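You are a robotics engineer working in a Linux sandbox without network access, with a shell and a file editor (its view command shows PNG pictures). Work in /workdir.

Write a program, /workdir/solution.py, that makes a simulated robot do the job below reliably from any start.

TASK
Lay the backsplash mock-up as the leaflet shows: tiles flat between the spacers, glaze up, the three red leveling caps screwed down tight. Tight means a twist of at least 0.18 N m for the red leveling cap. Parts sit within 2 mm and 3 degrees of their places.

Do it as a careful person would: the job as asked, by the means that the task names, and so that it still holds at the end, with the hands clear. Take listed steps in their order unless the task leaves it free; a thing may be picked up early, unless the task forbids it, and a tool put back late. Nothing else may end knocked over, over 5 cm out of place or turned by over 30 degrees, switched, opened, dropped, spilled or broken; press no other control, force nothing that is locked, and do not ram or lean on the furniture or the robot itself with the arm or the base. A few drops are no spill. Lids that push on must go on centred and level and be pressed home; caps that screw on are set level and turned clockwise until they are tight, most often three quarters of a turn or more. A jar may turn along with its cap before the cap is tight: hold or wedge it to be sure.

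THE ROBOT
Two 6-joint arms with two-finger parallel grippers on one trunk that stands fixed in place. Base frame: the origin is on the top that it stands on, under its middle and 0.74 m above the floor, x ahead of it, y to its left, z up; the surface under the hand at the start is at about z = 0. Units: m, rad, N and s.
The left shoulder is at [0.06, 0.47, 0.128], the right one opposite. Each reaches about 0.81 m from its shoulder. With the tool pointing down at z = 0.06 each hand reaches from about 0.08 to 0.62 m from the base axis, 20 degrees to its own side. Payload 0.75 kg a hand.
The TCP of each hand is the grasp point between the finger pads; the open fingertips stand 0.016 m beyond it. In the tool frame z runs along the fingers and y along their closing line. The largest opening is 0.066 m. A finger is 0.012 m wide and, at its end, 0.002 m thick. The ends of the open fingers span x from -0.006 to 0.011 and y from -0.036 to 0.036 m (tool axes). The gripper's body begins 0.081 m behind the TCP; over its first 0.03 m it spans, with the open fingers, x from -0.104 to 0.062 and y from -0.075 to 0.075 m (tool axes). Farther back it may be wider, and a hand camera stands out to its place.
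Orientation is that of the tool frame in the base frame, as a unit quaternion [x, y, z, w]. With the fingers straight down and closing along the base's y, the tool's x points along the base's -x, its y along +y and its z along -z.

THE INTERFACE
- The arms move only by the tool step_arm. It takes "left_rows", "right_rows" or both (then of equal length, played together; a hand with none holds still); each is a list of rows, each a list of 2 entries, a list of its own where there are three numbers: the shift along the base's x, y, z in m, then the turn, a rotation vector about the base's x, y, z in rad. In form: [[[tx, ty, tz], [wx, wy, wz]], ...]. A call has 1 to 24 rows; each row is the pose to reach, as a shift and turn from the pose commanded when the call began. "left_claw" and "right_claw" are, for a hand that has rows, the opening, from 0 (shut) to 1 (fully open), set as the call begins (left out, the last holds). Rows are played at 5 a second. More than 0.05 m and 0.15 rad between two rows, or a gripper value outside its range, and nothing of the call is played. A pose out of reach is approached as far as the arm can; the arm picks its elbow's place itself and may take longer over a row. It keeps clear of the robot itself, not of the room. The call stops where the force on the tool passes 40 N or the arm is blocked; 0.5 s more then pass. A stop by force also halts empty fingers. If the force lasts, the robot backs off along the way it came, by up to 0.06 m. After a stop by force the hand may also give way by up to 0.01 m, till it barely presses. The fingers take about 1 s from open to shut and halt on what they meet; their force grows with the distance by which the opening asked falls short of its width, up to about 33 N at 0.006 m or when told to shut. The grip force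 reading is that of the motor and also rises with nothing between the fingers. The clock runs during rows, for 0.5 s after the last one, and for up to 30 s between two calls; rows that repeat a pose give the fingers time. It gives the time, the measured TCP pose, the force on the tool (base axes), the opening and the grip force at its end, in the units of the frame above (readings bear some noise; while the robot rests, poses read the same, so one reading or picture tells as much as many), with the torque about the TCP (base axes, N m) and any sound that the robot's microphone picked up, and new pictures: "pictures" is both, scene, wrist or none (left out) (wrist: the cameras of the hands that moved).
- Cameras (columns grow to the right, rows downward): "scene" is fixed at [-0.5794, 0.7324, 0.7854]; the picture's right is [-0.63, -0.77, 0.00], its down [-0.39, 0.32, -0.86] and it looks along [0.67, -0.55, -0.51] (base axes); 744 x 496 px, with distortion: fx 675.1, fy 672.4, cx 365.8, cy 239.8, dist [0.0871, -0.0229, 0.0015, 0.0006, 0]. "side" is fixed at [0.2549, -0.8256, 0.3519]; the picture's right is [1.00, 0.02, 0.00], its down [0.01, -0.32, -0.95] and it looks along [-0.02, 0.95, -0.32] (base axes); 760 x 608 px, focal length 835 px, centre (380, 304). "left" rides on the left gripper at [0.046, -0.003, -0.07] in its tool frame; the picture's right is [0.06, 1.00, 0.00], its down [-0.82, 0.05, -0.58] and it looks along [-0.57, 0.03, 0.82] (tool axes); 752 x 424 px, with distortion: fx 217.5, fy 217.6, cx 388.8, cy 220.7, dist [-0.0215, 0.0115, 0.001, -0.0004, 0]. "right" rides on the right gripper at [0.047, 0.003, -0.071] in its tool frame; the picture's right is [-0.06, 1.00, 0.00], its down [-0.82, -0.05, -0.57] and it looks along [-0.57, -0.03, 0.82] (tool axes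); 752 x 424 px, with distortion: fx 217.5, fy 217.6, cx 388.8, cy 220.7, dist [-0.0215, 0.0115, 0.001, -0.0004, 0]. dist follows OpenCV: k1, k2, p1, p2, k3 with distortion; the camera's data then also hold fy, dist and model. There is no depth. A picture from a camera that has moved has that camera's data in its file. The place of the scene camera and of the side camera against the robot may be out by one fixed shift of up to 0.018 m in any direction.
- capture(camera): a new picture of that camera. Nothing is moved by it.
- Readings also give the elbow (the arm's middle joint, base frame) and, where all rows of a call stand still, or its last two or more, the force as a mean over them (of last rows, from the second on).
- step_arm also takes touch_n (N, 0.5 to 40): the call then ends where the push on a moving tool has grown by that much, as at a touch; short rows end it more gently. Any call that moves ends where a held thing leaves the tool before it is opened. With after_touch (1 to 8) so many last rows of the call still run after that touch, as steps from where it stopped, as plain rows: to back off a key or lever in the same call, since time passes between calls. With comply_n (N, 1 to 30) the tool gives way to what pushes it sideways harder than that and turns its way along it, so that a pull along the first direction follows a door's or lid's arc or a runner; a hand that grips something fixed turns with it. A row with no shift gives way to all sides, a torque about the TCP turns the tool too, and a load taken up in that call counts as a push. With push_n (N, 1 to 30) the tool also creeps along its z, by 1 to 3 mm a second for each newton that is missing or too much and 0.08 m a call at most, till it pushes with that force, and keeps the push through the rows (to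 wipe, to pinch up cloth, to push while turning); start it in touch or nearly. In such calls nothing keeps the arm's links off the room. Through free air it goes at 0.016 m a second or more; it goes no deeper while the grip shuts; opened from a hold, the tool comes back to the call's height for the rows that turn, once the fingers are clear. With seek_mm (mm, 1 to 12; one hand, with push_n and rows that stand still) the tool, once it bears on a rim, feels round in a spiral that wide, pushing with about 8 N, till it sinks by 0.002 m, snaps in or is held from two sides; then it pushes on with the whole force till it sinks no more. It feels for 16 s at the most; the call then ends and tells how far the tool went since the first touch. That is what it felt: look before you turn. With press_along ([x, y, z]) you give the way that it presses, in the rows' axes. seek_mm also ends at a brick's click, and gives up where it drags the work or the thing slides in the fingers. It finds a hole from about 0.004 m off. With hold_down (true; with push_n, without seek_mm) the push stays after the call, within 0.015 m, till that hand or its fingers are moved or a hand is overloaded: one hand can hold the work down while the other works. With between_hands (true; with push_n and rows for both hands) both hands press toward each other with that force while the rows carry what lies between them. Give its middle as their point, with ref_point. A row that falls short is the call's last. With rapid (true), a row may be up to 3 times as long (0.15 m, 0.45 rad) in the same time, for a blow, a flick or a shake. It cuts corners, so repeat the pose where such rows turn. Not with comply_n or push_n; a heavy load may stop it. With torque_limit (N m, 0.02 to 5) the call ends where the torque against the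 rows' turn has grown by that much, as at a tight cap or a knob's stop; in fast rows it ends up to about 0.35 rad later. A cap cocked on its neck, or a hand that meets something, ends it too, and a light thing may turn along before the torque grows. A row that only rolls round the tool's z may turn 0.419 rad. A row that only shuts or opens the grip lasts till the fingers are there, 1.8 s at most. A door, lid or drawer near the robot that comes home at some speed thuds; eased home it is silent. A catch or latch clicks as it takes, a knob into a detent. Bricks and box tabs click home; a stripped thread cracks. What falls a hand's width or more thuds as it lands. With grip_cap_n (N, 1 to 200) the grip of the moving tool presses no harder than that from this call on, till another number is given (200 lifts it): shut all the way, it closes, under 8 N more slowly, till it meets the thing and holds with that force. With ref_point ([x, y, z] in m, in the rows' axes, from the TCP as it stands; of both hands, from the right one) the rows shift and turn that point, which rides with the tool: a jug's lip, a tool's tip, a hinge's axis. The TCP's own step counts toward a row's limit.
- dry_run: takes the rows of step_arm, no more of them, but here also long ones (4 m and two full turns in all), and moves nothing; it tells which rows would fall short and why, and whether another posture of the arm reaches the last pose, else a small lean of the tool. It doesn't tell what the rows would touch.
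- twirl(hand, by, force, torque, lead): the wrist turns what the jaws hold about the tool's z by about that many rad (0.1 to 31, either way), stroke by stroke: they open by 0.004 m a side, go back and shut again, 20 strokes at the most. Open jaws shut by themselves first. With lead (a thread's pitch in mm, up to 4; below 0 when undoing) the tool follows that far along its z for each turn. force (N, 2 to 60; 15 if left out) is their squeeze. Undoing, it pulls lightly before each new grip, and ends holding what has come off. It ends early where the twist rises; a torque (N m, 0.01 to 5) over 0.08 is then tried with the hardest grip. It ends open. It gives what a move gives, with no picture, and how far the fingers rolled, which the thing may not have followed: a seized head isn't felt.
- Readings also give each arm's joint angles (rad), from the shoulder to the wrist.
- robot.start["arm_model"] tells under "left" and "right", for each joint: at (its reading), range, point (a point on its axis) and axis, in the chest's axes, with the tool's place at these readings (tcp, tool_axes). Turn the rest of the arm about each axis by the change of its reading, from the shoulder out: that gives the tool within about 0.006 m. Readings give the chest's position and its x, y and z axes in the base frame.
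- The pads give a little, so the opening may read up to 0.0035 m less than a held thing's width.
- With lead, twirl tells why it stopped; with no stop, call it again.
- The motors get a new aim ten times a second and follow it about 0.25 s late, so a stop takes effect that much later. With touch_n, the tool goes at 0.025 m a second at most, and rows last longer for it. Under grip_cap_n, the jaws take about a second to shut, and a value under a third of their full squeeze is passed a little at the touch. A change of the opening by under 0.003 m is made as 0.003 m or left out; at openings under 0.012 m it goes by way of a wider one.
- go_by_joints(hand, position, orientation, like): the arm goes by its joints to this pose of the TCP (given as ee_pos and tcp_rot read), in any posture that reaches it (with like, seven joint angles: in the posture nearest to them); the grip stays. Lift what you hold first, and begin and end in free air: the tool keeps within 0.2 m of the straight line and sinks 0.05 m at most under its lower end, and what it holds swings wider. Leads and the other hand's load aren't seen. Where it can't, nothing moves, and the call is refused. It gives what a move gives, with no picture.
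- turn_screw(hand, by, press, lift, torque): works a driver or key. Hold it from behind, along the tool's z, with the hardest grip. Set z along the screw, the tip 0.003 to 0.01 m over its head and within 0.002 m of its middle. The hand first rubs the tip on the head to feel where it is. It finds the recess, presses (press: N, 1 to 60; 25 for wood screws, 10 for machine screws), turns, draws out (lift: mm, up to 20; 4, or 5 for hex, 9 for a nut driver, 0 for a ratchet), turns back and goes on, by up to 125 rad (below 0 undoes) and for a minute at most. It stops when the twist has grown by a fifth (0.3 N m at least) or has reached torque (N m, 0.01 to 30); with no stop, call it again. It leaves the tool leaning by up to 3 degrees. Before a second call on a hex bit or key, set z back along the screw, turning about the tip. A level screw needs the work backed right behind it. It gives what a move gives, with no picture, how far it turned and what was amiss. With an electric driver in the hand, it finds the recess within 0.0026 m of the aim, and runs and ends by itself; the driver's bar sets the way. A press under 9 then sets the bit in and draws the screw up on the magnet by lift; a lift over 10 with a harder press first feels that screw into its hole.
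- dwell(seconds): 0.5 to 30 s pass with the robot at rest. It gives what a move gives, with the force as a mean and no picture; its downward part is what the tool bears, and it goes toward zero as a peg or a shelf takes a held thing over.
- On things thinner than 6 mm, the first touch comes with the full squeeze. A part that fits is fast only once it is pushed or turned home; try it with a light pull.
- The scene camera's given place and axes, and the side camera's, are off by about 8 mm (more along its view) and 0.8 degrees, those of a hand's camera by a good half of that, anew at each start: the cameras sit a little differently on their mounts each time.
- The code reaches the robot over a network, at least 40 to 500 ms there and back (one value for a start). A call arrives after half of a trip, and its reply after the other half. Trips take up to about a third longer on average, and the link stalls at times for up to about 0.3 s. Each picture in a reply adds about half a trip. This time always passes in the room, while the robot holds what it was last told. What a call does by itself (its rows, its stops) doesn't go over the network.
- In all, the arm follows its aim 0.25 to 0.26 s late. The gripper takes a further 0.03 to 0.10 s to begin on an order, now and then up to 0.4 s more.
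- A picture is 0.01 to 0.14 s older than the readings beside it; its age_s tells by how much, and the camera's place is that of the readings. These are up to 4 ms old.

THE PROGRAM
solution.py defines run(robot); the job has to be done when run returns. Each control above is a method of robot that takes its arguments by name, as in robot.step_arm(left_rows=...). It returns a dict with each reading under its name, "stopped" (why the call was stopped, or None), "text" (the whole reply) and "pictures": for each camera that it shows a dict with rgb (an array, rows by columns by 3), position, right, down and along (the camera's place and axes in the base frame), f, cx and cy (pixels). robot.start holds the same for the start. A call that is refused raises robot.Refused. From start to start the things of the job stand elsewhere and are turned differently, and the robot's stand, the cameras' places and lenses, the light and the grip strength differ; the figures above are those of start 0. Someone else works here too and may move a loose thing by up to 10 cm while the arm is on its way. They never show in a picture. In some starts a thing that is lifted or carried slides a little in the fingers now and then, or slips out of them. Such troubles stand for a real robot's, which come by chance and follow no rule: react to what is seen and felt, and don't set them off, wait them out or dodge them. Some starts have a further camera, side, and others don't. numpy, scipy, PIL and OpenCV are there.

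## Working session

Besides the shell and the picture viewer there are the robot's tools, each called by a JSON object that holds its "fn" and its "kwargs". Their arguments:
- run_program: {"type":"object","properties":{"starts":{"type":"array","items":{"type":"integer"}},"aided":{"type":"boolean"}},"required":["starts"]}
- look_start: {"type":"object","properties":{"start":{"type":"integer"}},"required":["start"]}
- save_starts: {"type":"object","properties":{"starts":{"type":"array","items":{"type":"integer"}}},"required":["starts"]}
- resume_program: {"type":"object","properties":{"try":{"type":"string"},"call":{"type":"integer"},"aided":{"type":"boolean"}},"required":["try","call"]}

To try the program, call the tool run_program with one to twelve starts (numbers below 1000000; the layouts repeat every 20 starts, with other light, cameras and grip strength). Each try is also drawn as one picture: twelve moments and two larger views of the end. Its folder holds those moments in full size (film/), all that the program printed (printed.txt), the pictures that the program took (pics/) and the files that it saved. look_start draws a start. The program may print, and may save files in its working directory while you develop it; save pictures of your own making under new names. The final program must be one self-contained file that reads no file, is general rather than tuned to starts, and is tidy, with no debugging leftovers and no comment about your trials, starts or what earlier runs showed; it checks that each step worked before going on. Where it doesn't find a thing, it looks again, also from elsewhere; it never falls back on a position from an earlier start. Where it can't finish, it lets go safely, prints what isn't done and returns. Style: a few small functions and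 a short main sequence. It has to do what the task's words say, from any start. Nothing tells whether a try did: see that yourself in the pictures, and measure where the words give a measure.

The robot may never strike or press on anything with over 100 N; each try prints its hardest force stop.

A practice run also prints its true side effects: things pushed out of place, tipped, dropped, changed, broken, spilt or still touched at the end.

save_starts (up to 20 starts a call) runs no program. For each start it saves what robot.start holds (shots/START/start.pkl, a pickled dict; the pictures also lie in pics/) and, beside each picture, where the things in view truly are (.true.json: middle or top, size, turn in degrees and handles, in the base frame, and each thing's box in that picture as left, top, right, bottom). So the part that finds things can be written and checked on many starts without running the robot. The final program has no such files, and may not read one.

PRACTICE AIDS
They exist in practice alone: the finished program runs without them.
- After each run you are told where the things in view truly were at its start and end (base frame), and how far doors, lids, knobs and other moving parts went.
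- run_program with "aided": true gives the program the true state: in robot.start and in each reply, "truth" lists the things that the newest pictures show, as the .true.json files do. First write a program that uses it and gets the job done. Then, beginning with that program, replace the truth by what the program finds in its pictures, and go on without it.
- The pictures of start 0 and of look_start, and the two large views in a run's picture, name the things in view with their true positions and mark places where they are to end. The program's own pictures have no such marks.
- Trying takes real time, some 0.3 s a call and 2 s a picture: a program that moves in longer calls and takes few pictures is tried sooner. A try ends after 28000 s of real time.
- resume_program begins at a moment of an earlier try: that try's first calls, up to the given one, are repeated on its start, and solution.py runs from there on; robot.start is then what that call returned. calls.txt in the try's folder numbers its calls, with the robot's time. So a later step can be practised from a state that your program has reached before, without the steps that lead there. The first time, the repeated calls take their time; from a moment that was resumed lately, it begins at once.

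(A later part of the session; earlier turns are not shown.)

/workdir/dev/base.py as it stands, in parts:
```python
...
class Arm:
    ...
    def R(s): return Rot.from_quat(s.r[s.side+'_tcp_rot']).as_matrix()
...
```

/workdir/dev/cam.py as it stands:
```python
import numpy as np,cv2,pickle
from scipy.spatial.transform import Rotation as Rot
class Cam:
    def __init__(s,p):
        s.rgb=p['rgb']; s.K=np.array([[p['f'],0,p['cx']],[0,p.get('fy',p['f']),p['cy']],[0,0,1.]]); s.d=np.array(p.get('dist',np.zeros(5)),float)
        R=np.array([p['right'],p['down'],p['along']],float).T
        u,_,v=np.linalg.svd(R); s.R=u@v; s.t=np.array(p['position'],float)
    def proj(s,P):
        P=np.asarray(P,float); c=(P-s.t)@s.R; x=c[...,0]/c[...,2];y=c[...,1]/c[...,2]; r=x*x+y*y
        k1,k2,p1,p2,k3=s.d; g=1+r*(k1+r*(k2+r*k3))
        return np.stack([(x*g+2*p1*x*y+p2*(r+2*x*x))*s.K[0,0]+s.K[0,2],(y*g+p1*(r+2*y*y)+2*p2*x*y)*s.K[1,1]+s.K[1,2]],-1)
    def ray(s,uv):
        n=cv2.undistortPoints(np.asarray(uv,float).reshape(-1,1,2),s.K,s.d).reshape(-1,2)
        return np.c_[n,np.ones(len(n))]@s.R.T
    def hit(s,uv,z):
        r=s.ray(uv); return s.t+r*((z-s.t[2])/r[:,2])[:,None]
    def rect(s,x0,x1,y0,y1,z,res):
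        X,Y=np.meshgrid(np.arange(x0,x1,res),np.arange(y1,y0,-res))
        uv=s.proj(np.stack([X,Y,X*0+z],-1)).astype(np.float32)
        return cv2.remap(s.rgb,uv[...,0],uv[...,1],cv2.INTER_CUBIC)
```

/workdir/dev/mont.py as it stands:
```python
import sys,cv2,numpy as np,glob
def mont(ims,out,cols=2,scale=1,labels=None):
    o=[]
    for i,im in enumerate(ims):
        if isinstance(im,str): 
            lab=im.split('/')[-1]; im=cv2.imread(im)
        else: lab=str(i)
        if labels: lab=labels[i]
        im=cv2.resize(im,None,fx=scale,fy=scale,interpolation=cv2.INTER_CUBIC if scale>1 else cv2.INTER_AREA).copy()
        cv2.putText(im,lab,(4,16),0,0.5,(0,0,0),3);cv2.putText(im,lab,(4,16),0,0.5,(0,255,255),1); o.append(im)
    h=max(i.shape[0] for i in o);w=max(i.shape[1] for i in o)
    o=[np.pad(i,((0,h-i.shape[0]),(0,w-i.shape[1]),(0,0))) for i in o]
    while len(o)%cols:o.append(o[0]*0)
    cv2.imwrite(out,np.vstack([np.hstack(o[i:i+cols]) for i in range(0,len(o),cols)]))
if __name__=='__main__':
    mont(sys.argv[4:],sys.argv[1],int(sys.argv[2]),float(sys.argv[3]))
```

```bash
cd /workdir; sed -n '/small steps/,$p' runs/004_start0/printed.txt | head -34 | sed 's/right t//; s/op .*//' ; python3 - <<'E'
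import sys; sys.path.insert(0,'dev')
from cam import *
from mont import *
L=pickle.load(open('runs/004_start0/log.pkl','rb'))
im=[l['cap']['pictures']['side']['rgb'][:,:,::-1] for l in L if l['tag']=='finger']
im=[(255*(i/255.)**0.6).astype(np.uint8) for i in im]
mont(im,'pics/a.png',2,1.25)
im=[l['cap']['pictures']['right']['rgb'][:,:,::-1] for l in L if l['tag']=='view']
mont(im[:9],'pics/b.png',3,0.85)
E
```

```text
small steps
ax0 1  111.7 p [0.3012, -0.0307, 0.1013] q [-0.705, 0.71, -0.004, 0.002] F [2.1, 4.9, -0.3] M [-0.04, 0.03, 0.05] 
ax0 1  112.7 p [0.3012, -0.0308, 0.1015] q [-0.705, 0.71, -0.004, 0.002] F [0.9, 1.6, -1.8] M [0.07, -0.02, 0.01] 
ax0 1  113.8 p [0.3013, -0.0308, 0.1017] q [-0.705, 0.71, -0.004, 0.002] F [-0.8, -0.5, -2.0] M [0.08, 0.04, -0.01] 
ax0 1  114.8 p [0.3023, -0.0311, 0.102] q [-0.705, 0.71, -0.004, 0.002] F [-0.8, -0.6, -0.8] M [0.09, 0.02, -0.01] 
ax0 1  116.0 p [0.3039, -0.0313, 0.1036] q [-0.705, 0.71, -0.004, 0.004] F [-2.3, -4.2, -1.5] M [0.13, -0.05, -0.06] 
ax0 1  116.9 p [0.3042, -0.031, 0.1042] q [-0.705, 0.71, -0.004, 0.004] F [-2.6, -3.3, -2.6] M [0.15, -0.05, 0.02] 
ax0 1  118.1 p [0.306, -0.0308, 0.1057] q [-0.705, 0.71, -0.004, 0.006] F [-3.6, -3.8, -2.2] M [0.17, -0.09, 0.0] 
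ax0 1  119.0 p [0.3072, -0.0314, 0.1061] q [-0.705, 0.71, -0.004, 0.006] F [-3.4, -4.7, -1.7] M [0.19, -0.04, 0.02] 
ax0 -1  120.2 p [0.3073, -0.0313, 0.1063] q [-0.705, 0.71, -0.004, 0.006] F [-1.5, -1.9, -0.8] M [0.07, 0.03, -0.01] 
ax0 -1  121.1 p [0.3073, -0.0312, 0.1064] q [-0.705, 0.71, -0.003, 0.007] F [0.4, 1.6, 0.5] M [0.0, 0.08, 0.01] 
ax0 -1  122.4 p [0.307, -0.031, 0.1064] q [-0.705, 0.71, -0.003, 0.007] F [1.2, -0.2, -0.2] M [-0.01, 0.02, -0.01] 
ax0 -1  123.3 p [0.3063, -0.0309, 0.1065] q [-0.705, 0.71, -0.004, 0.006] F [2.6, 4.5, 0.5] M [-0.03, 0.04, 0.03] 
ax0 -1  124.6 p [0.3052, -0.0303, 0.1064] q [-0.705, 0.709, -0.004, 0.006] F [2.6, 4.8, 0.4] M [-0.08, 0.07, 0.0] 
ax0 -1  125.5 p [0.3037, -0.0309, 0.1045] q [-0.705, 0.709, -0.004, 0.004] F [3.6, 6.4, 0.2] M [-0.13, 0.13, 0.01] 
ax0 -1  126.7 p [0.3029, -0.0311, 0.1039] q [-0.705, 0.709, -0.004, 0.003] F [5.4, 5.1, 1.2] M [-0.1, 0.12, 0.0] 
ax0 -1  127.6 p [0.302, -0.0311, 0.1027] q [-0.705, 0.709, -0.004, 0.003] F [3.2, 5.7, 0.5] M [-0.13, 0.13, 0.01] 
ax1 1  128.8 p [0.3014, -0.0308, 0.103] q [-0.705, 0.709, -0.004, 0.003] F [1.2, 3.5, -0.4] M [-0.1, 0.1, 0.01] 
ax1 1  129.8 p [0.3011, -0.0306, 0.1031] q [-0.705, 0.709, -0.004, 0.003] F [-0.6, -0.2, -1.6] M [0.04, 0.0, 0.02] 
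ax1 1  131.0 p [0.301, -0.0296, 0.1045] q [-0.705, 0.709, -0.004, 0.005] F [-2.3, -3.1, -2.6] M [0.17, -0.05, 0.0] 
ax1 1  131.9 p [0.3006, -0.0283, 0.1065] q [-0.705, 0.709, -0.004, 0.006] F [-3.0, -4.9, -1.9] M [0.17, -0.04, 0.01] 
ax1 1  133.1 p [0.301, -0.0273, 0.1079] q [-0.705, 0.709, -0.003, 0.008] F [-2.5, -5.3, -1.1] M [0.14, -0.03, 0.02] 
ax1 1  134.0 p [0.3015, -0.0266, 0.1098] q [-0.705, 0.709, -0.003, 0.01] F [-3.1, -6.5, -1.6] M [0.13, -0.07, 0.03] 
ax1 1  135.2 p [0.302, -0.0255, 0.1105] q [-0.705, 0.709, -0.003, 0.01] F [-3.3, -6.5, -1.7] M [0.18, -0.01, 0.02] 
ax1 1  136.2 p [0.3009, -0.0247, 0.11] q [-0.705, 0.709, -0.003, 0.01] F [-3.2, -6.0, -1.5] M [0.12, -0.05, -0.01] 
ax1 -1  137.3 p [0.3009, -0.0245, 0.11] q [-0.705, 0.709, -0.003, 0.01] F [-3.6, -5.7, -1.4] M [0.12, 0.01, 0.02] 
ax1 -1  138.3 p [0.3009, -0.0245, 0.11] q [-0.705, 0.709, -0.003, 0.01] F [-0.6, -1.2, -0.3] M [0.02, 0.01, 0.01] 
ax1 -1  139.5 p [0.3008, -0.0248, 0.1095] q [-0.705, 0.709, -0.003, 0.009] F [0.9, 3.2, 0.9] M [-0.1, 0.09, -0.02] 
ax1 -1  140.4 p [0.3003, -0.0256, 0.1081] q [-0.705, 0.709, -0.004, 0.008] F [1.5, 4.8, 1.5] M [-0.15, 0.14, 0.0] 
ax1 -1  141.6 p [0.2998, -0.0267, 0.1065] q [-0.705, 0.709, -0.004, 0.006] F [1.3, 5.9, 1.0] M [-0.15, 0.11, -0.02] 
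ax1 -1  142.5 p [0.3001, -0.0282, 0.1039] q [-0.705, 0.71, -0.005, 0.004] F [3.1, 5.7, 0.9] M [-0.12, 0.11, -0.04] 
ax1 -1  143.7 p [0.3001, -0.0283, 0.1039] q [-0.705, 0.71, -0.005, 0.004] F [3.4, 6.6, 1.3] M [-0.14, 0.04, -0.02] 
ax1 -1  144.6 p [0.2999, -0.0298, 0.1021] q [-0.705, 0.71, -0.006, 0.002] F [4.1, 6.2, 0.3] M [-0.15, 0.11, -0.02] 
ax2 1  145.8 p [0.3001, -0.03, 0.1022] q [-0.705, 0.71, -0.006, 0.002] F [3.0, 5.4, -0.2] M [0.02, 0.03, 0.03] 
```

View /workdir/pics/a.png

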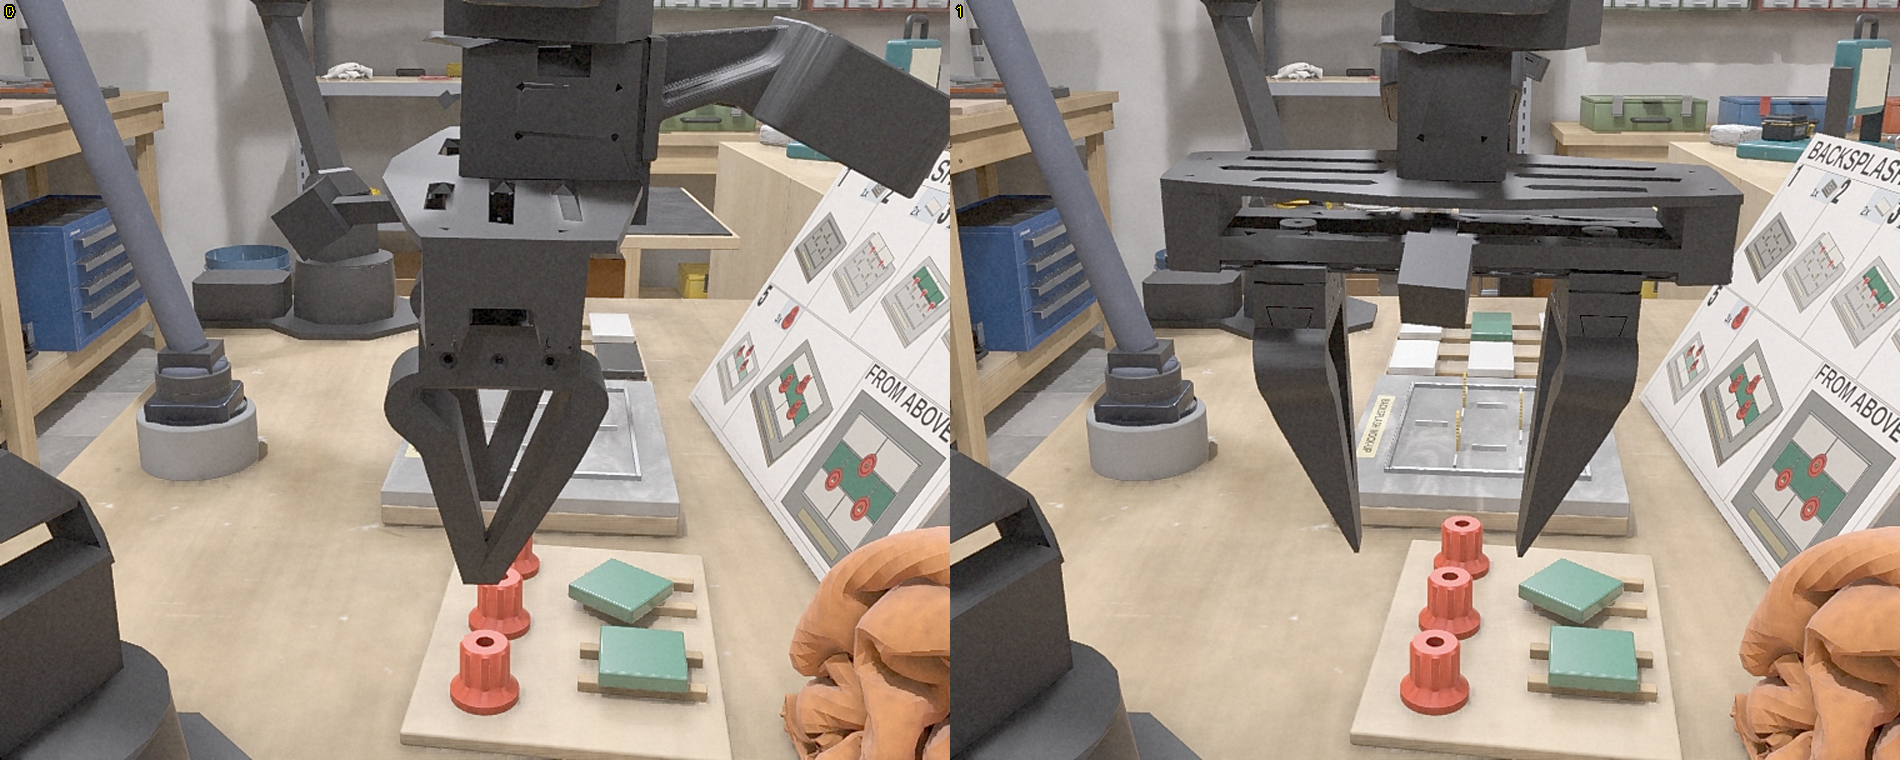

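View /workdir/pics/b.png

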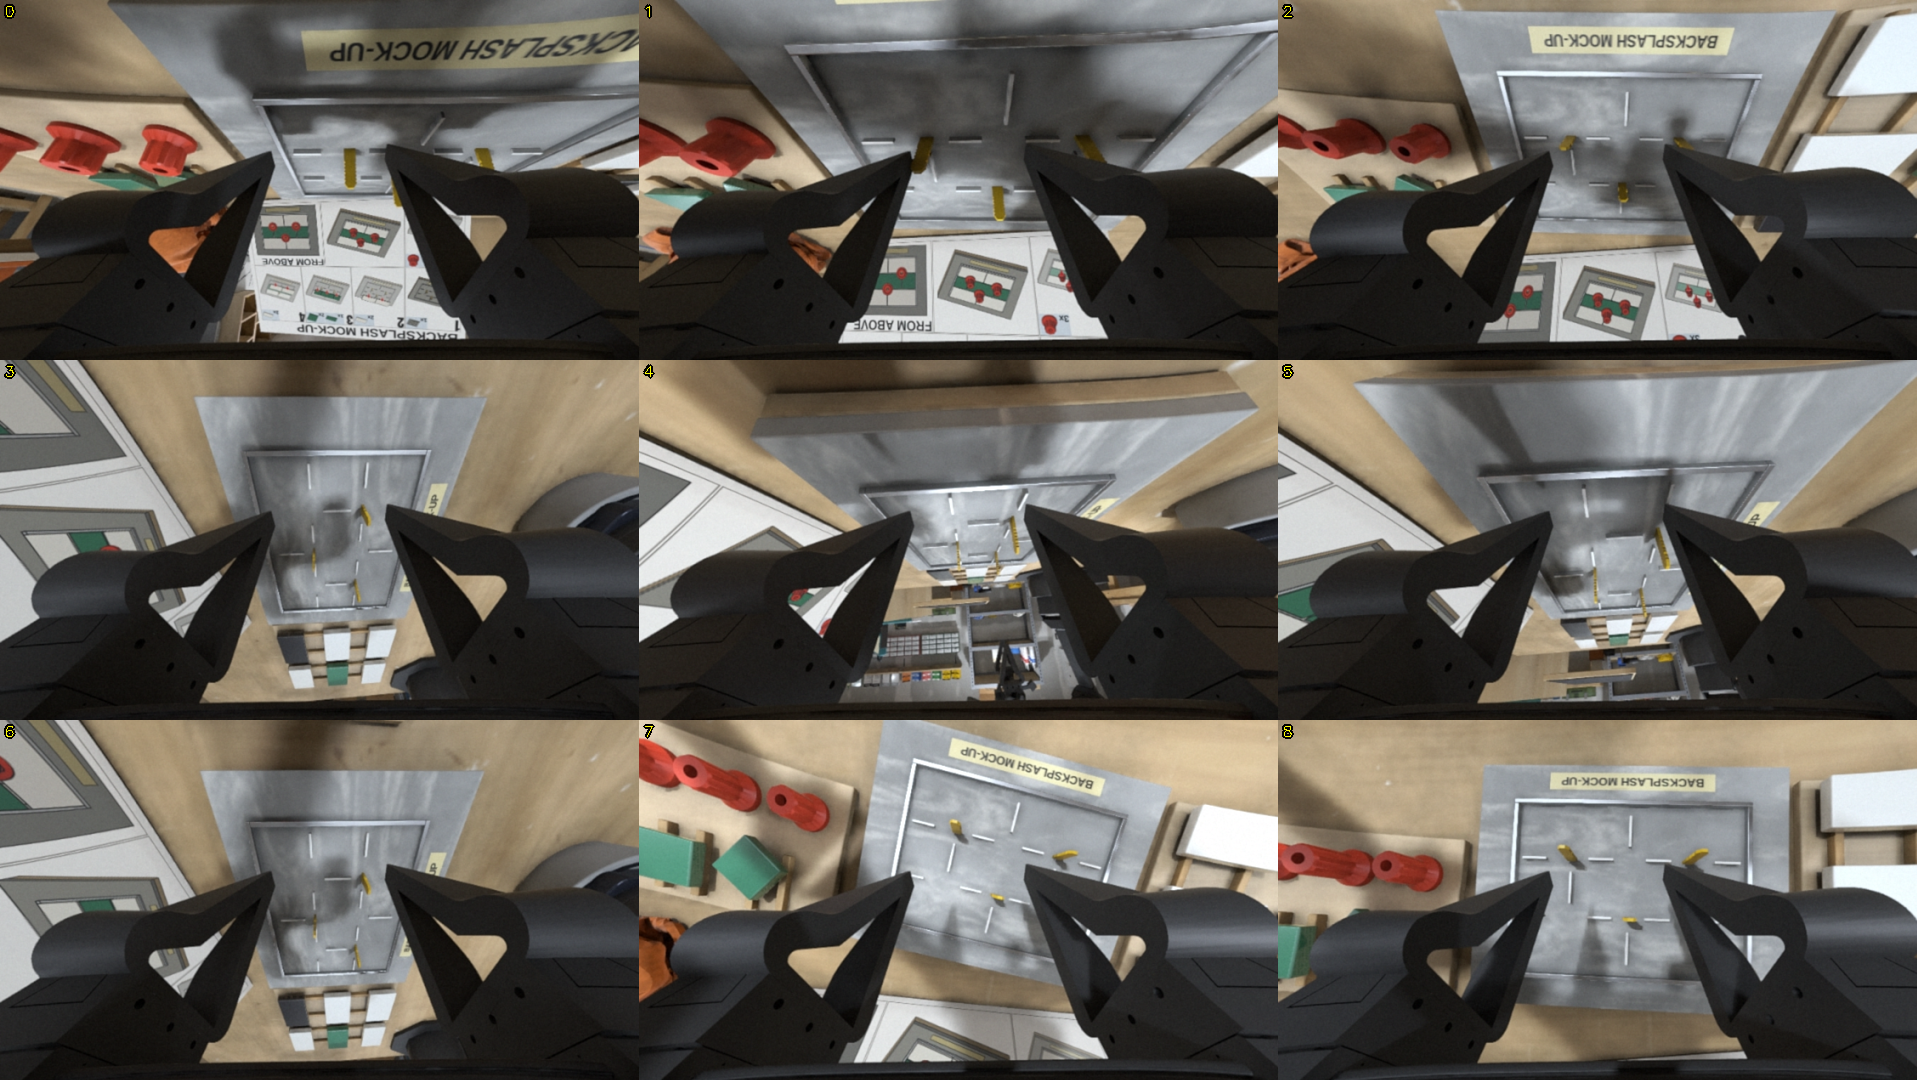

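```bash
cd /workdir; cat > dev/ba.py <<'E'
import sys; sys.path.insert(0,'dev')
from cam import *
from mont import *
from scipy.optimize import least_squares
from scipy.ndimage import map_coordinates, gaussian_filter
from scipy.sparse import lil_matrix
P0=dict(y0=12.,py=26.,px=51.5,sw=1.1,sh=4.,h1=25.7,h2=86.,hl=11.,vl=14.,vy=52.,tx=103.,ty=78.,tw=4.,th=6.,lx=72.,ly0=-98.,ly1=-82.)
names=list(P0)
def boxes(p):
    y0=p['y0'];B=[]
    for sy in(-1,1):
        for x in(-p['h2'],-p['h1'],p['h1'],p['h2']): B.append((x,y0+sy*p['py'],p['hl'],p['sw'],p['sh'],'s'))
        B.append((0,y0+sy*p['vy'],p['sw'],p['vl'],p['sh'],'s')); B.append((sy*p['px'],y0,p['sw'],p['vl'],p['sh'],'s'))
        B.append((0,y0+sy*(p['ty']+p['tw']/2),p['tx'],p['tw']/2,p['th'],'ty')); B.append((sy*(p['tx']+p['tw']/2),y0,p['tw']/2,p['ty'],p['th'],'tx'))
    B.append((0,0,140,110,0,'b')); B.append((0,(p['ly0']+p['ly1'])/2,p['lx'],(p['ly1']-p['ly0'])/2,0,'l'))
    return B
def edges(p):
    E=[]
    for x,y,a,b,h,k in boxes(p):
        for nx,ny in((1,0),(-1,0),(0,1),(0,-1)):
            if k=='tx' and ny or k=='ty' and nx: continue
            c=np.array([x+nx*a,y+ny*b,h]);t=np.array([abs(ny)*a,abs(nx)*b,0])
            E.append((c,t,np.array([nx,ny,0.]),k))
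    return E
def feats(rgb):
    f=rgb.astype(float); g=f.mean(2)
    return dict(g=gaussian_filter(g,.5),c=gaussian_filter(f[...,0]*.5+f[...,1]*.5-f[...,2],.7))
def measure(c,F,p,rng):
    out=[]
    for ei,(C,t,n,k) in enumerate(edges(p)):
        L=np.linalg.norm(t); m=max(1,int(L/2)) if k=='s' else int(L/3)
        if k!='l' and (c.t-C)@n>0: continue
        s=np.linspace(-.85,.85,m) if m>1 else np.zeros(1)
        P=C+s[:,None]*t
        if (((P-c.t)@c.R)[:,2]<20).any(): continue
        uv=c.proj(P);tt=c.proj(P+t/L*.1)-uv;tt/=np.linalg.norm(tt,axis=1)[:,None];nn=tt[:,::-1]*[1,-1]
        nn*=np.sign(((c.proj(P+n*.1)-uv)*nn).sum(1))[:,None]
        o=np.arange(-rng,rng+.01,.25);Q=uv[:,None]+o[None,:,None]*nn[:,None]
        im=F['c'] if k in'bl' else F['g']
        pr=map_coordinates(im,[Q[...,1],Q[...,0]],order=3,mode='nearest',prefilter=False);gr=np.gradient(pr,axis=1)*4*(1 if k=='b' else -1)
        dk=map_coordinates(F['g'],[Q[...,1],Q[...,0]],order=1).min(1)
        j=gr.argmax(1)
        for i in range(m):
            if 0<j[i]<len(o)-1 and gr[i,j[i]]>(5 if k in'bl' else 8) and dk[i]>55 and 4<uv[i,0]<748 and 4<uv[i,1]<420 and not F['m'][int(uv[i,1]),int(uv[i,0])]:
                a,b,d=gr[i,j[i]-1:j[i]+2]; off=o[j[i]]+.25*.5*(a-d)/(a-2*b+d)
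                out.append((ei,s[i],*(uv[i]+off*nn[i]),*nn[i]))
    return np.array(out)
def moved(c,x):
    import copy; d=copy.copy(c); d.R=Rot.from_rotvec(x[:3]).as_matrix()@c.R; d.t=c.t+x[3:]; return d
def res(c,M,p):
    E=edges(p);C=np.array([e[0] for e in E]);T=np.array([e[1] for e in E]);i=M[:,0].astype(int)
    return ((c.proj(C[i]+M[:,1:2]*T[i])-M[:,2:4])*M[:,4:6]).sum(1)
def load(run,side,tags,ctr,yaw):
    L=pickle.load(open(f'runs/{run}/log.pkl','rb'));Rb=Rot.from_euler('z',yaw,degrees=True).as_matrix();o=[]
    for l in L:
        if l['tag'] in tags:
            c=Cam(l['cap']['pictures'][side]);c.t=(c.t-[*ctr,.024])@Rb*1000;c.R=Rb.T@c.R;c.l=l;c.t0=c.t.copy();c.R0=c.R.copy();c.Rb=Rb;c.ctr=ctr;o.append(c)
    return o
def prep(c):
    F=feats(c.rgb); g=c.rgb.max(2)
    n,lab=cv2.connectedComponents((g<60).astype(np.uint8)); m=np.isin(lab,[l for l in set(lab[-3]) if l]); m[int(c.K[1,2])+80:]=1
    F['m']=cv2.dilate(m.astype(np.uint8),np.ones((7,7))); return F
def fit(c,F,p,rngs=(14,14,10,7,5,3,2)):
    for rng in rngs:
        M=measure(c,F,p,rng)
        r=least_squares(lambda x:np.r_[res(moved(c,x),M,p),x[:3]*30,x[3:]*.15],np.zeros(6),loss='cauchy',f_scale=rng/4,x_scale=[.01]*3+[1]*3)
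        c=moved(c,r.x)
    e=res(c,M,p); return c,(abs(e)<.7).sum(),np.median(abs(e))
def draw(c,p,sc=3):
    im=cv2.resize(c.rgb[:,:,::-1],None,fx=sc,fy=sc,interpolation=cv2.INTER_CUBIC)
    for C,t,n,k in edges(p):
        for dz in ((0,) if k in'bl' or (c.t-C)@n<0 else (0,-C[2])):
            P=C+[0,0,dz]+np.linspace(-1,1,max(3,int(np.linalg.norm(t)/1.5)))[:,None]*t
            P=P[((P-c.t)@c.R)[:,2]>20]
            for u in (c.proj(P)+.5)*sc-.5:
                if abs(u).max()<5000: cv2.circle(im,tuple(np.round(u*16).astype(int)),12,(0,0,255) if dz==0 else (255,0,0),-1,cv2.LINE_AA,4)
    return im
if __name__=='__main__':
    cs=load('003_start1','left',['board'],(.329,.011),-93)+load('004_start0','right',['view','roll'],(.29,.007),-94)
    p=dict(P0);Fs=[prep(c) for c in cs];rs=np.random.RandomState(0)
    for i,c in enumerate(cs):
        best=max((fit(moved(c,np.r_[rs.randn(3)*.025,rs.randn(3)*3]),Fs[i],p) for k in range(6)),key=lambda r:r[1])
        cs[i]=best[0];print(i,best[1:],(cs[i].t-c.t0).round(1),np.degrees(Rot.from_matrix(cs[i].R@c.R0.T).as_rotvec()).round(1))
    for it in range(6):
        Ms=[measure(c,F,p,3 if it<3 else 1.5) for c,F in zip(cs,Fs)]
        def f(x):
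            q=dict(zip(names,x)); return np.concatenate([res(moved(c,x[len(names)+6*i:][:6]),M,q) for i,(c,M) in enumerate(zip(cs,Ms))])
        N=sum(map(len,Ms));S=lil_matrix((N,len(names)+6*len(cs)));S[:,:len(names)]=1;k=0
        for i,M in enumerate(Ms): S[k:k+len(M),len(names)+6*i:len(names)+6*i+6]=1;k+=len(M)
        r=least_squares(f,np.r_[[p[n] for n in names],np.zeros(6*len(cs))],loss='cauchy',f_scale=.4,x_scale='jac',jac_sparsity=S,max_nfev=25)
        p=dict(zip(names,r.x));cs=[moved(c,r.x[len(names)+6*i:][:6]) for i,c in enumerate(cs)]
        print({k:round(float(v),2) for k,v in p.items()},np.median(abs(r.fun)),N)
        cs=[fit(c,F,p,(5,3,2))[0] for c,F in zip(cs,Fs)]
    pickle.dump((p,cs),open('dev/ba.pkl','wb'))
    cv2.imwrite('pics/a.png',draw(cs[2],p,3.4)[:1020,476:2176])
E
time python3 dev/ba.py
```

```text
0 (np.int64(134), np.float64(0.40113779944383987)) [-7.  23.8  1.9] [-7.  -0.8  1.9]
1 (np.int64(108), np.float64(0.1778539860857186)) [-3.9 18.1  3.4] [-6.7 -0.3  2.3]
2 (np.int64(93), np.float64(0.16897781402923867)) [-4.  14.8  2.9] [-6.2 -0.1  2.4]
3 (np.int64(86), np.float64(0.2943842988035479)) [-5.2 16.4 -0.5] [-6.5 -0.9  2.3]
4 (np.int64(108), np.float64(0.13324653223580762)) [-4.4 -6.3 -1.7] [ 2.2 -0.5  2.3]
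5 (np.int64(139), np.float64(0.1252452206140548)) [-4.9 22.1  1.4] [-6.9  0.6  1.5]
6 (np.int64(100), np.float64(0.2228530947031324)) [-4.7 19.5  3.6] [-7.  -0.5  2.3]
7 (np.int64(100), np.float64(0.24672416890488968)) [-1.5  3.8 -0.2] [-1.7  0.6  2.7]
8 (np.int64(87), np.float64(0.32788850770168637)) [ 4.5 30.2 13.7] [-9.2 -1.4 -0.2]
9 (np.int64(90), np.float64(0.3627555121860113)) [15.9 24.1 10.2] [-7.4  0.7 -0.9]
10 (np.int64(89), np.float64(0.33485540801086033)) [11.7 29.3  0.6] [-8.8 -0.2 -0.4]
11 (np.int64(107), np.float64(0.5019626958042103)) [ 5.9 20.9  8.1] [-4.6 -2.3 -0.6]
12 (np.int64(135), np.float64(0.5306217584991546)) [ 3.1 21.7  6.8] [-4.3 -2.2  0.2]
13 (np.int64(117), np.float64(0.2353382800814684)) [ 9.  14.9 10. ] [-3.8 -1.4 -0.2]
14 (np.int64(84), np.float64(0.2988420660184864)) [ 4.9 28.9 13.8] [-9.  -1.4 -0.2]
15 (np.int64(115), np.float64(0.19476897189368186)) [ 2.  29.8  7.8] [-8.8 -1.5 -0.2]
16 (np.int64(78), np.float64(0.6527664914123451)) [-7.4 28.9 -1.9] [-8.  -4.4  0.3]
17 (np.int64(83), np.float64(0.30530242576126687)) [ 4.8 28.7 13.3] [-9.  -1.3 -0.2]
18 (np.int64(83), np.float64(0.4103533550831184)) [19.3  1.2 -6. ] [ 1.9  0.8 -0.6]
19 (np.int64(64), np.float64(0.21469279282272982)) [5.3 7.2 5.8] [-3.4 -2.  -1.9]
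20 (np.int64(151), np.float64(0.2663204351395443)) [ 4.8 11.8  8.7] [-4.1 -1.4 -0.3]
21 (np.int64(113), np.float64(0.25102232483532994)) [14.1 25.5  0.5] [-8.4  0.6 -1. ]
22 (np.int64(98), np.float64(0.2801748921625586)) [12.5 13.7 -0. ] [-5.3  1.2 -0.8]
23 (np.int64(84), np.float64(0.2268742625086883)) [12.4 16.6  1.3] [-6.4 -0.  -0.9]
24 (np.int64(107), np.float64(0.2588380520025181)) [11.8 26.   0.7] [-8.6 -0.  -0.9]
25 (np.int64(115), np.float64(0.19315058813751151)) [ 9.4 35.4  3.8] [-8.5 -0.2  1.3]
26 (np.int64(126), np.float64(0.1542323162346474)) [ 6.7 32.4 10.1] [-6.6 -0.1  1.4]
27 (np.int64(137), np.float64(0.2161986759878719)) [10.4 34.  11.8] [-6.2  0.2  1.6]
28 (np.int64(133), np.float64(0.2846810435658455)) [ 6.4 34.3 14.1] [-9.7 -1.1  0.2]
{'y0': 11.72, 'py': 25.67, 'px': 51.95, 'sw': 1.09, 'sh': 3.69, 'h1': 25.64, 'h2': 86.18, 'hl': 11.14, 'vl': 14.01, 'vy': 52.97, 'tx': 102.99, 'ty': 77.77, 'tw': 3.77, 'th': 5.69, 'lx': 71.09, 'ly0': -98.29, 'ly1': -82.24} 0.30461969497893454 4750
{'y0': 11.58, 'py': 25.61, 'px': 52.01, 'sw': 1.08, 'sh': 3.59, 'h1': 25.72, 'h2': 86.3, 'hl': 11.13, 'vl': 13.98, 'vy': 53.01, 'tx': 103.01, 'ty': 77.77, 'tw': 3.68, 'th': 5.38, 'lx': 70.8, 'ly0': -98.45, 'ly1': -82.39} 0.27022359235524906 4809
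{'y0': 11.49, 'py': 25.62, 'px': 52.07, 'sw': 1.06, 'sh': 3.34, 'h1': 25.77, 'h2': 86.31, 'hl': 11.1, 'vl': 13.95, 'vy': 53.06, 'tx': 102.87, 'ty': 77.73, 'tw': 3.66, 'th': 5.14, 'lx': 70.71, 'ly0': -98.8, 'ly1': -82.84} 0.27721141689016043 4776
{'y0': 11.42, 'py': 25.66, 'px': 52.13, 'sw': 1.03, 'sh': 3.09, 'h1': 25.81, 'h2': 86.45, 'hl': 11.07, 'vl': 13.87, 'vy': 53.11, 'tx': 102.88, 'ty': 77.68, 'tw': 3.69, 'th': 5.06, 'lx': 70.5, 'ly0': -99.16, 'ly1': -83.3} 0.18601693325293286 3995
{'y0': 11.35, 'py': 25.71, 'px': 52.18, 'sw': 1.04, 'sh': 2.77, 'h1': 25.82, 'h2': 86.67, 'hl': 11.11, 'vl': 13.94, 'vy': 53.11, 'tx': 102.81, 'ty': 77.68, 'tw': 3.71, 'th': 4.99, 'lx': 70.6, 'ly0': -99.45, 'ly1': -83.59} 0.17393904349147946 4030
{'y0': 11.27, 'py': 25.76, 'px': 52.27, 'sw': 1.04, 'sh': 2.48, 'h1': 25.86, 'h2': 86.96, 'hl': 11.13, 'vl': 14.0, 'vy': 53.14, 'tx': 102.73, 'ty': 77.68, 'tw': 3.75, 'th': 4.98, 'lx': 70.61, 'ly0': -99.6, 'ly1': -83.72} 0.16641835353895462 4032
real	1m14.713s
user	1m13.841s
sys	0m0.351s
```

View /workdir/pics/a.png

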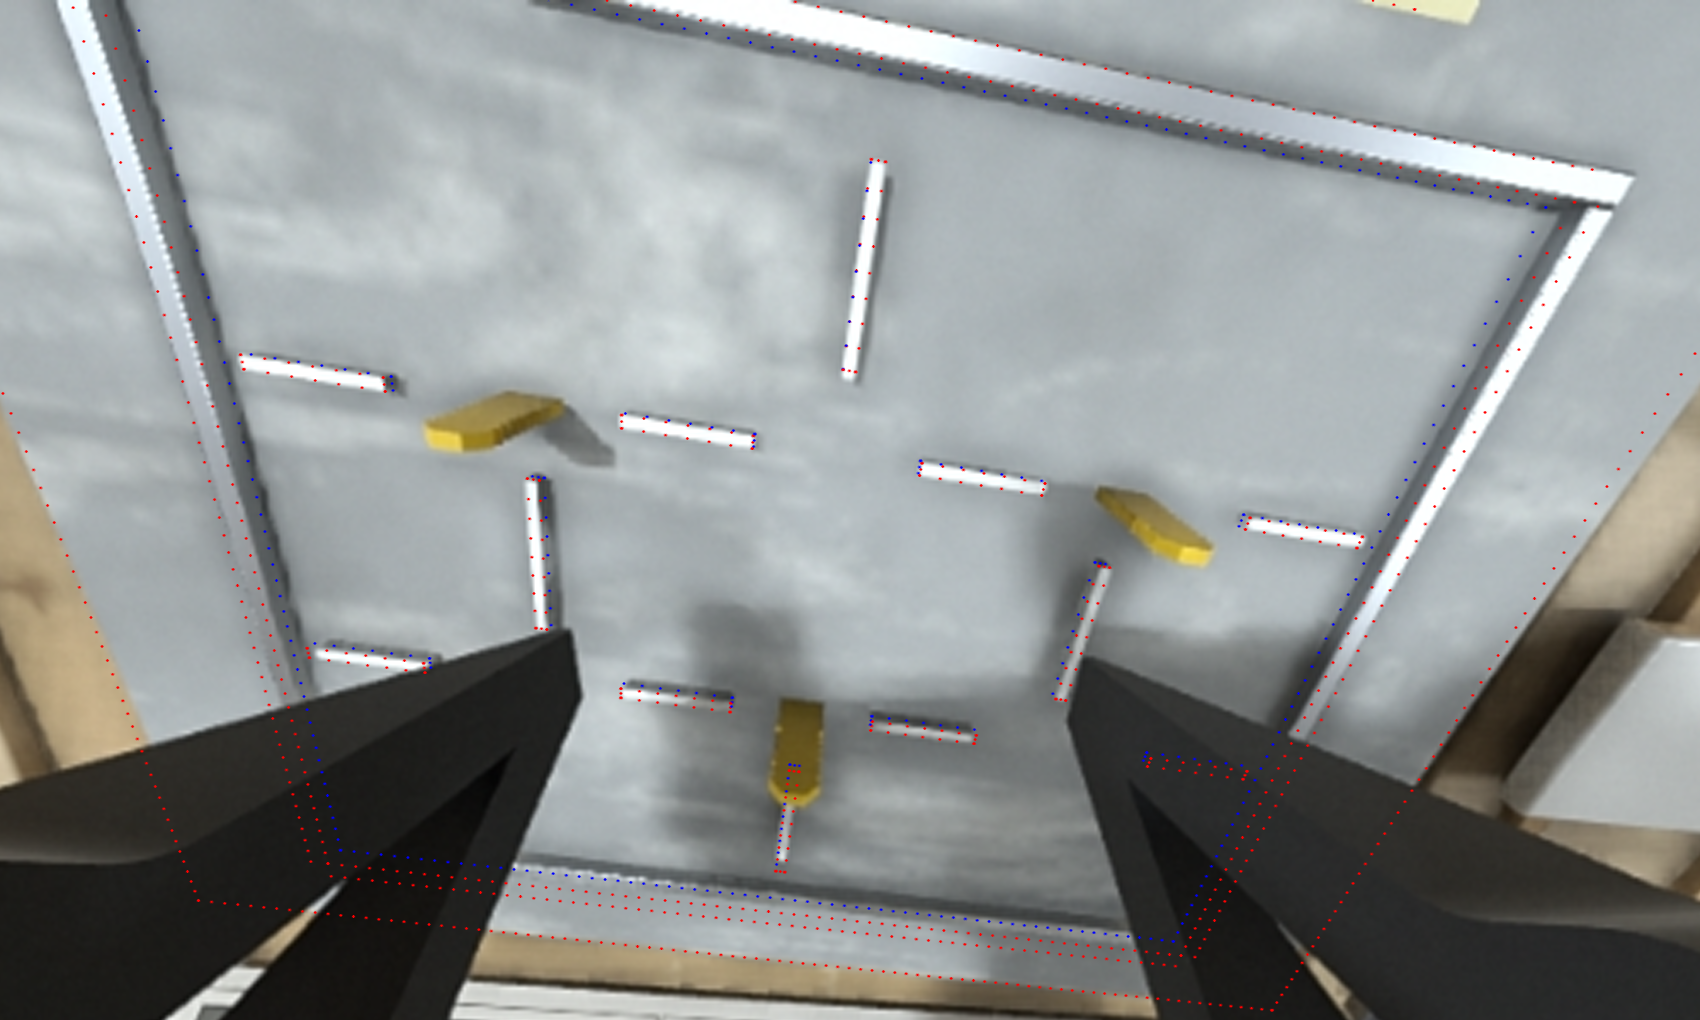

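```bash
cd /workdir; sed -i 's/^P0=.*/P0=dict(y0=0.,py=25.7,px=51.3,sw=1.1,sh=4.,h1=25.5,h2=85.5,hl=11.,vl=14.,vy=51.5,tx=102.,ty=77.,tw=4.,th=6.,lx=72.,ly0=-104.5,ly1=-88.)/' dev/ba.py; time python3 dev/ba.py
```

```text
0 (np.int64(145), np.float64(0.21793803987704208)) [ -4.5 -17.9  -2.2] [ 0.9 -0.3  2.1]
1 (np.int64(118), np.float64(0.1770902513027038)) [ -3.7 -13.7  -2.3] [ 0.2 -0.3  2.3]
2 (np.int64(88), np.float64(0.3992602812575853)) [ -3.2 -11.1  -2.6] [-0.3  0.1  3. ]
3 (np.int64(116), np.float64(0.3534430575447586)) [ -2.9 -11.5  -3.4] [ 0.4 -0.1  2.2]
4 (np.int64(92), np.float64(0.22873535873398176)) [-4.7  9.5 -2.2] [-2.6 -0.4  2.3]
5 (np.int64(126), np.float64(0.17590821030838552)) [ -4.8 -26.1   0. ] [5.  0.4 1.5]
6 (np.int64(107), np.float64(0.16775280239106996)) [ -3.6 -14.   -2.6] [ 0.3 -0.2  2.2]
7 (np.int64(103), np.float64(0.25306731247259406)) [-2.7 -7.6 -1. ] [-1.8  0.3  2.5]
8 (np.int64(95), np.float64(0.30522108655903)) [ 4.3 -9.1 10. ] [-0.6 -1.4 -0.4]
9 (np.int64(154), np.float64(0.16329054474874047)) [  8.8 -16.4   5.4] [ 1.6 -0.7 -0.2]
10 (np.int64(133), np.float64(0.2234080510196017)) [  9.9 -13.3   9.4] [ 1.2 -0.8 -0.2]
11 (np.int64(159), np.float64(0.2468850776529075)) [11.1 -8.  11.9] [ 0.5 -0.5 -0.3]
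12 (np.int64(179), np.float64(0.3314451021903858)) [ 8.4 -0.9  8.4] [-1.2 -0.8 -0.2]
13 (np.int64(127), np.float64(0.2000304456311066)) [  9.5 -12.    9.1] [ 1.  -0.9 -0.3]
14 (np.int64(94), np.float64(0.44275033128868674)) [ 4.2 -9.4  9.9] [-0.6 -1.5 -0.4]
15 (np.int64(119), np.float64(0.20631299562786737)) [  2.9 -12.3   4.5] [ 0.9 -1.3 -0.2]
16 (np.int64(118), np.float64(0.3831778275062713)) [ 0.1 -9.6  6.8] [ 0.6 -2.2  0.1]
17 (np.int64(92), np.float64(0.36298958181593244)) [ 4.5 -8.6 10.4] [-0.7 -1.2 -0.3]
18 (np.int64(99), np.float64(0.3397391722869061)) [13.9 -5.1 -3.4] [ 1.1 -0.3 -1.6]
19 (np.int64(68), np.float64(0.2669832303891346)) [ 4.8 -7.5  2.5] [-1.  -2.  -1.9]
20 (np.int64(152), np.float64(0.2732871240006667)) [ 3.6  1.6 10.4] [-2.8 -1.9 -0.4]
21 (np.int64(137), np.float64(0.22132280139521054)) [ 10.6 -13.    8.4] [ 0.8 -0.3 -0.5]
22 (np.int64(100), np.float64(0.27266431087697773)) [15.4 -3.9  3.9] [-1.   1.2 -0.8]
23 (np.int64(88), np.float64(0.26968517275950027)) [14.4 -5.8  6.3] [-0.6 -0.1 -1.1]
24 (np.int64(133), np.float64(0.2248263517184572)) [ 10.5 -13.4   8.6] [ 0.9 -0.3 -0.7]
25 (np.int64(159), np.float64(0.2493555426222189)) [ 9.3 -8.2 13.5] [ 1.5 -0.2  1.3]
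26 (np.int64(132), np.float64(0.2573027092201877)) [ 7.4 -0.6 14. ] [0.7 0.  1.3]
27 (np.int64(131), np.float64(0.2935999378095404)) [ 11.  -10.3  15.8] [3.  0.2 1.5]
28 (np.int64(129), np.float64(0.22835272564370374)) [  5.6 -14.2  10.3] [ 0.1 -1.2  0.1]
{'y0': 0.15, 'py': 25.88, 'px': 51.95, 'sw': 0.97, 'sh': 4.36, 'h1': 25.36, 'h2': 85.07, 'hl': 11.0, 'vl': 13.96, 'vy': 51.6, 'tx': 101.41, 'ty': 76.95, 'tw': 3.82, 'th': 6.07, 'lx': 72.69, 'ly0': -103.3, 'ly1': -88.22} 0.2315558451292978 5200
{'y0': 0.26, 'py': 25.96, 'px': 51.94, 'sw': 0.96, 'sh': 4.42, 'h1': 25.31, 'h2': 84.9, 'hl': 11.04, 'vl': 13.89, 'vy': 51.7, 'tx': 101.18, 'ty': 76.84, 'tw': 3.63, 'th': 6.05, 'lx': 73.12, 'ly0': -103.28, 'ly1': -88.22} 0.23576655486523224 5274
{'y0': 0.38, 'py': 26.03, 'px': 51.87, 'sw': 0.91, 'sh': 4.46, 'h1': 25.27, 'h2': 84.8, 'hl': 11.0, 'vl': 13.9, 'vy': 51.85, 'tx': 101.21, 'ty': 76.66, 'tw': 3.39, 'th': 5.95, 'lx': 73.3, 'ly0': -103.25, 'ly1': -88.18} 0.23652952539828934 5339
{'y0': 0.45, 'py': 26.03, 'px': 51.87, 'sw': 0.92, 'sh': 4.4, 'h1': 25.26, 'h2': 84.74, 'hl': 11.02, 'vl': 13.92, 'vy': 51.96, 'tx': 101.27, 'ty': 76.53, 'tw': 3.25, 'th': 5.87, 'lx': 73.4, 'ly0': -103.25, 'ly1': -88.14} 0.17940521539864995 4707
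{'y0': 0.53, 'py': 26.0, 'px': 51.81, 'sw': 0.94, 'sh': 4.41, 'h1': 25.23, 'h2': 84.68, 'hl': 11.02, 'vl': 13.92, 'vy': 51.86, 'tx': 101.33, 'ty': 76.44, 'tw': 3.18, 'th': 5.74, 'lx': 73.48, 'ly0': -103.25, 'ly1': -88.13} 0.17378518279067262 4713
{'y0': 0.59, 'py': 25.96, 'px': 51.73, 'sw': 0.96, 'sh': 4.46, 'h1': 25.23, 'h2': 84.63, 'hl': 10.98, 'vl': 13.94, 'vy': 51.71, 'tx': 101.4, 'ty': 76.37, 'tw': 3.13, 'th': 5.62, 'lx': 73.51, 'ly0': -103.24, 'ly1': -88.1} 0.17387720264863296 4731
real	1m8.423s
user	1m7.944s
sys	0m0.341s
```

View /workdir/pics/a.png

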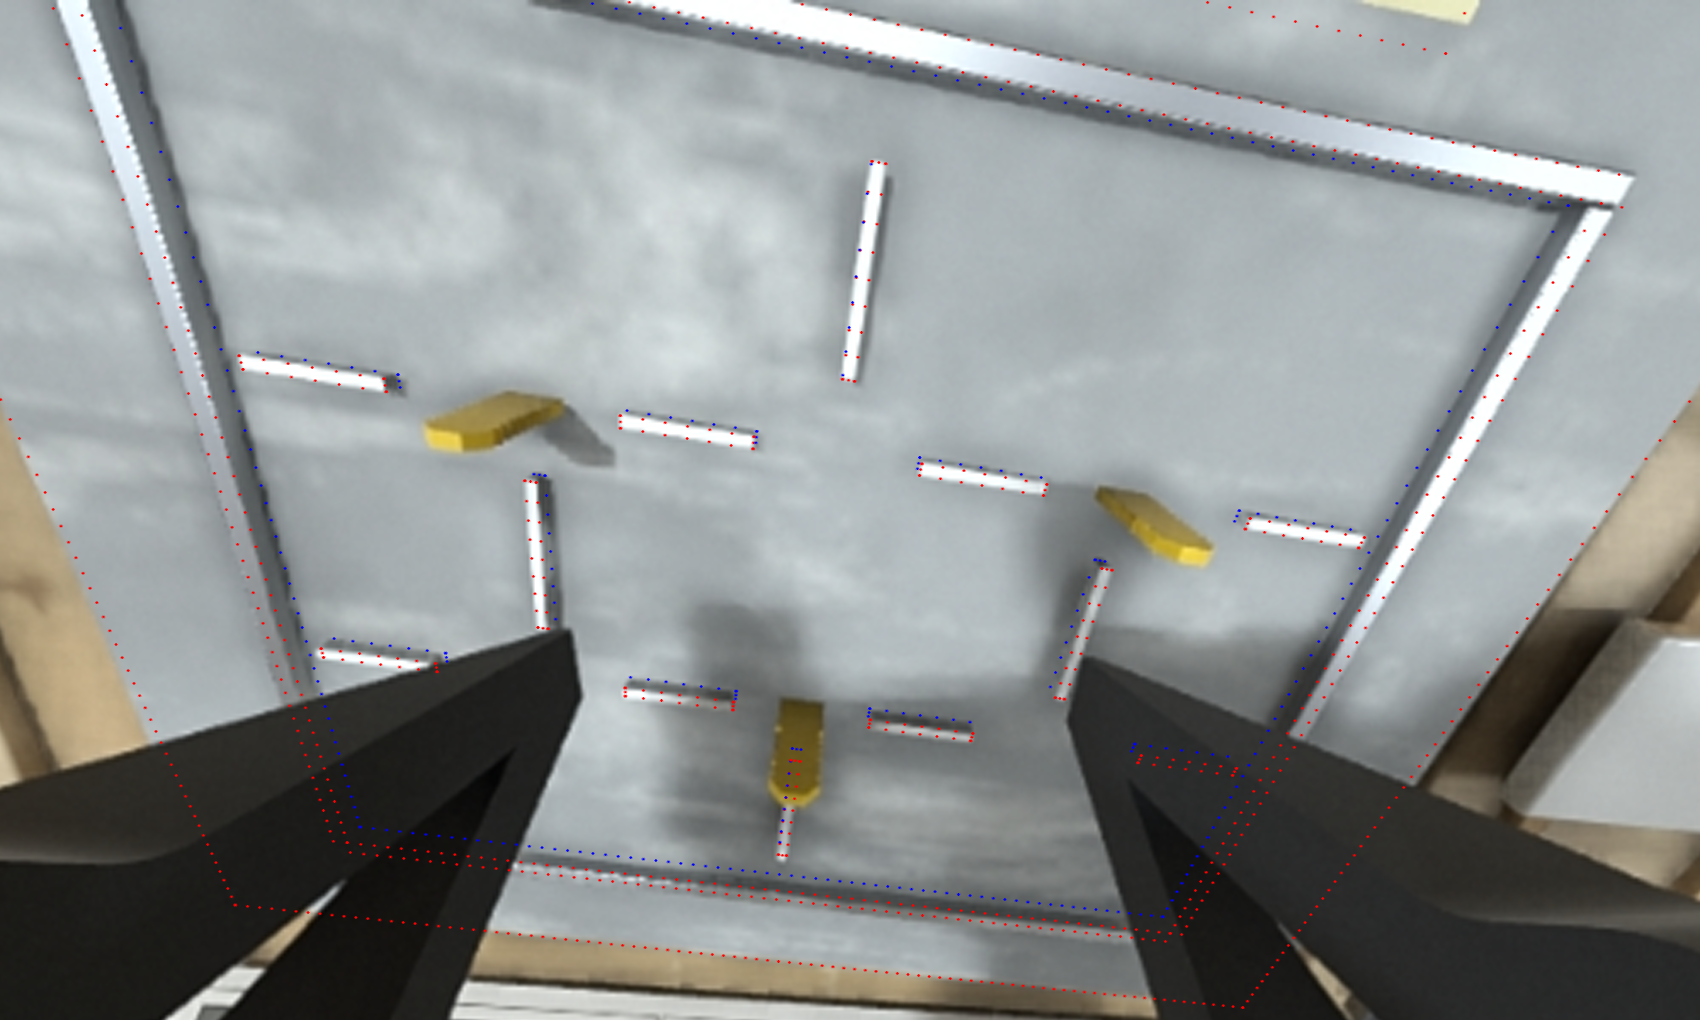

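```bash
cd /workdir; python3 - <<'E'
import sys; sys.path.insert(0,'dev')
from ba import *
p,cs=pickle.load(open('dev/ba.pkl','rb'))
# pose from spacers only, then rectify on the bed plane
import ba
ims=[]
for i in (26,27,5,21):
    c=cs[i];F=prep(c)
    for rng in (4,3,2):
        M=measure(c,F,p,rng);E=edges(p);M=M[[E[int(k)][3]=='s' for k in M[:,0]]]
        r=least_squares(lambda x:res(moved(c,x),M,p),np.zeros(6),loss='cauchy',f_scale=.5,x_scale=[.01]*3+[1]*3);c=moved(c,r.x)
    im=c.rect(-150,150,-125,125,0,1/3.)[:,:,::-1].copy()
    for v in range(-120,121,10):
        cv2.line(im,(440,375-3*v),(460,375-3*v),(0,0,255),1);cv2.putText(im,str(v),(462,379-3*v),0,.35,(0,0,255))
    for v in range(-140,141,10):
        cv2.line(im,(450+3*v,400),(450+3*v,420),(0,0,255),1)
    ims.append(im)
mont(ims,'pics/a.png',2)
E
```

```text
(no output)
```

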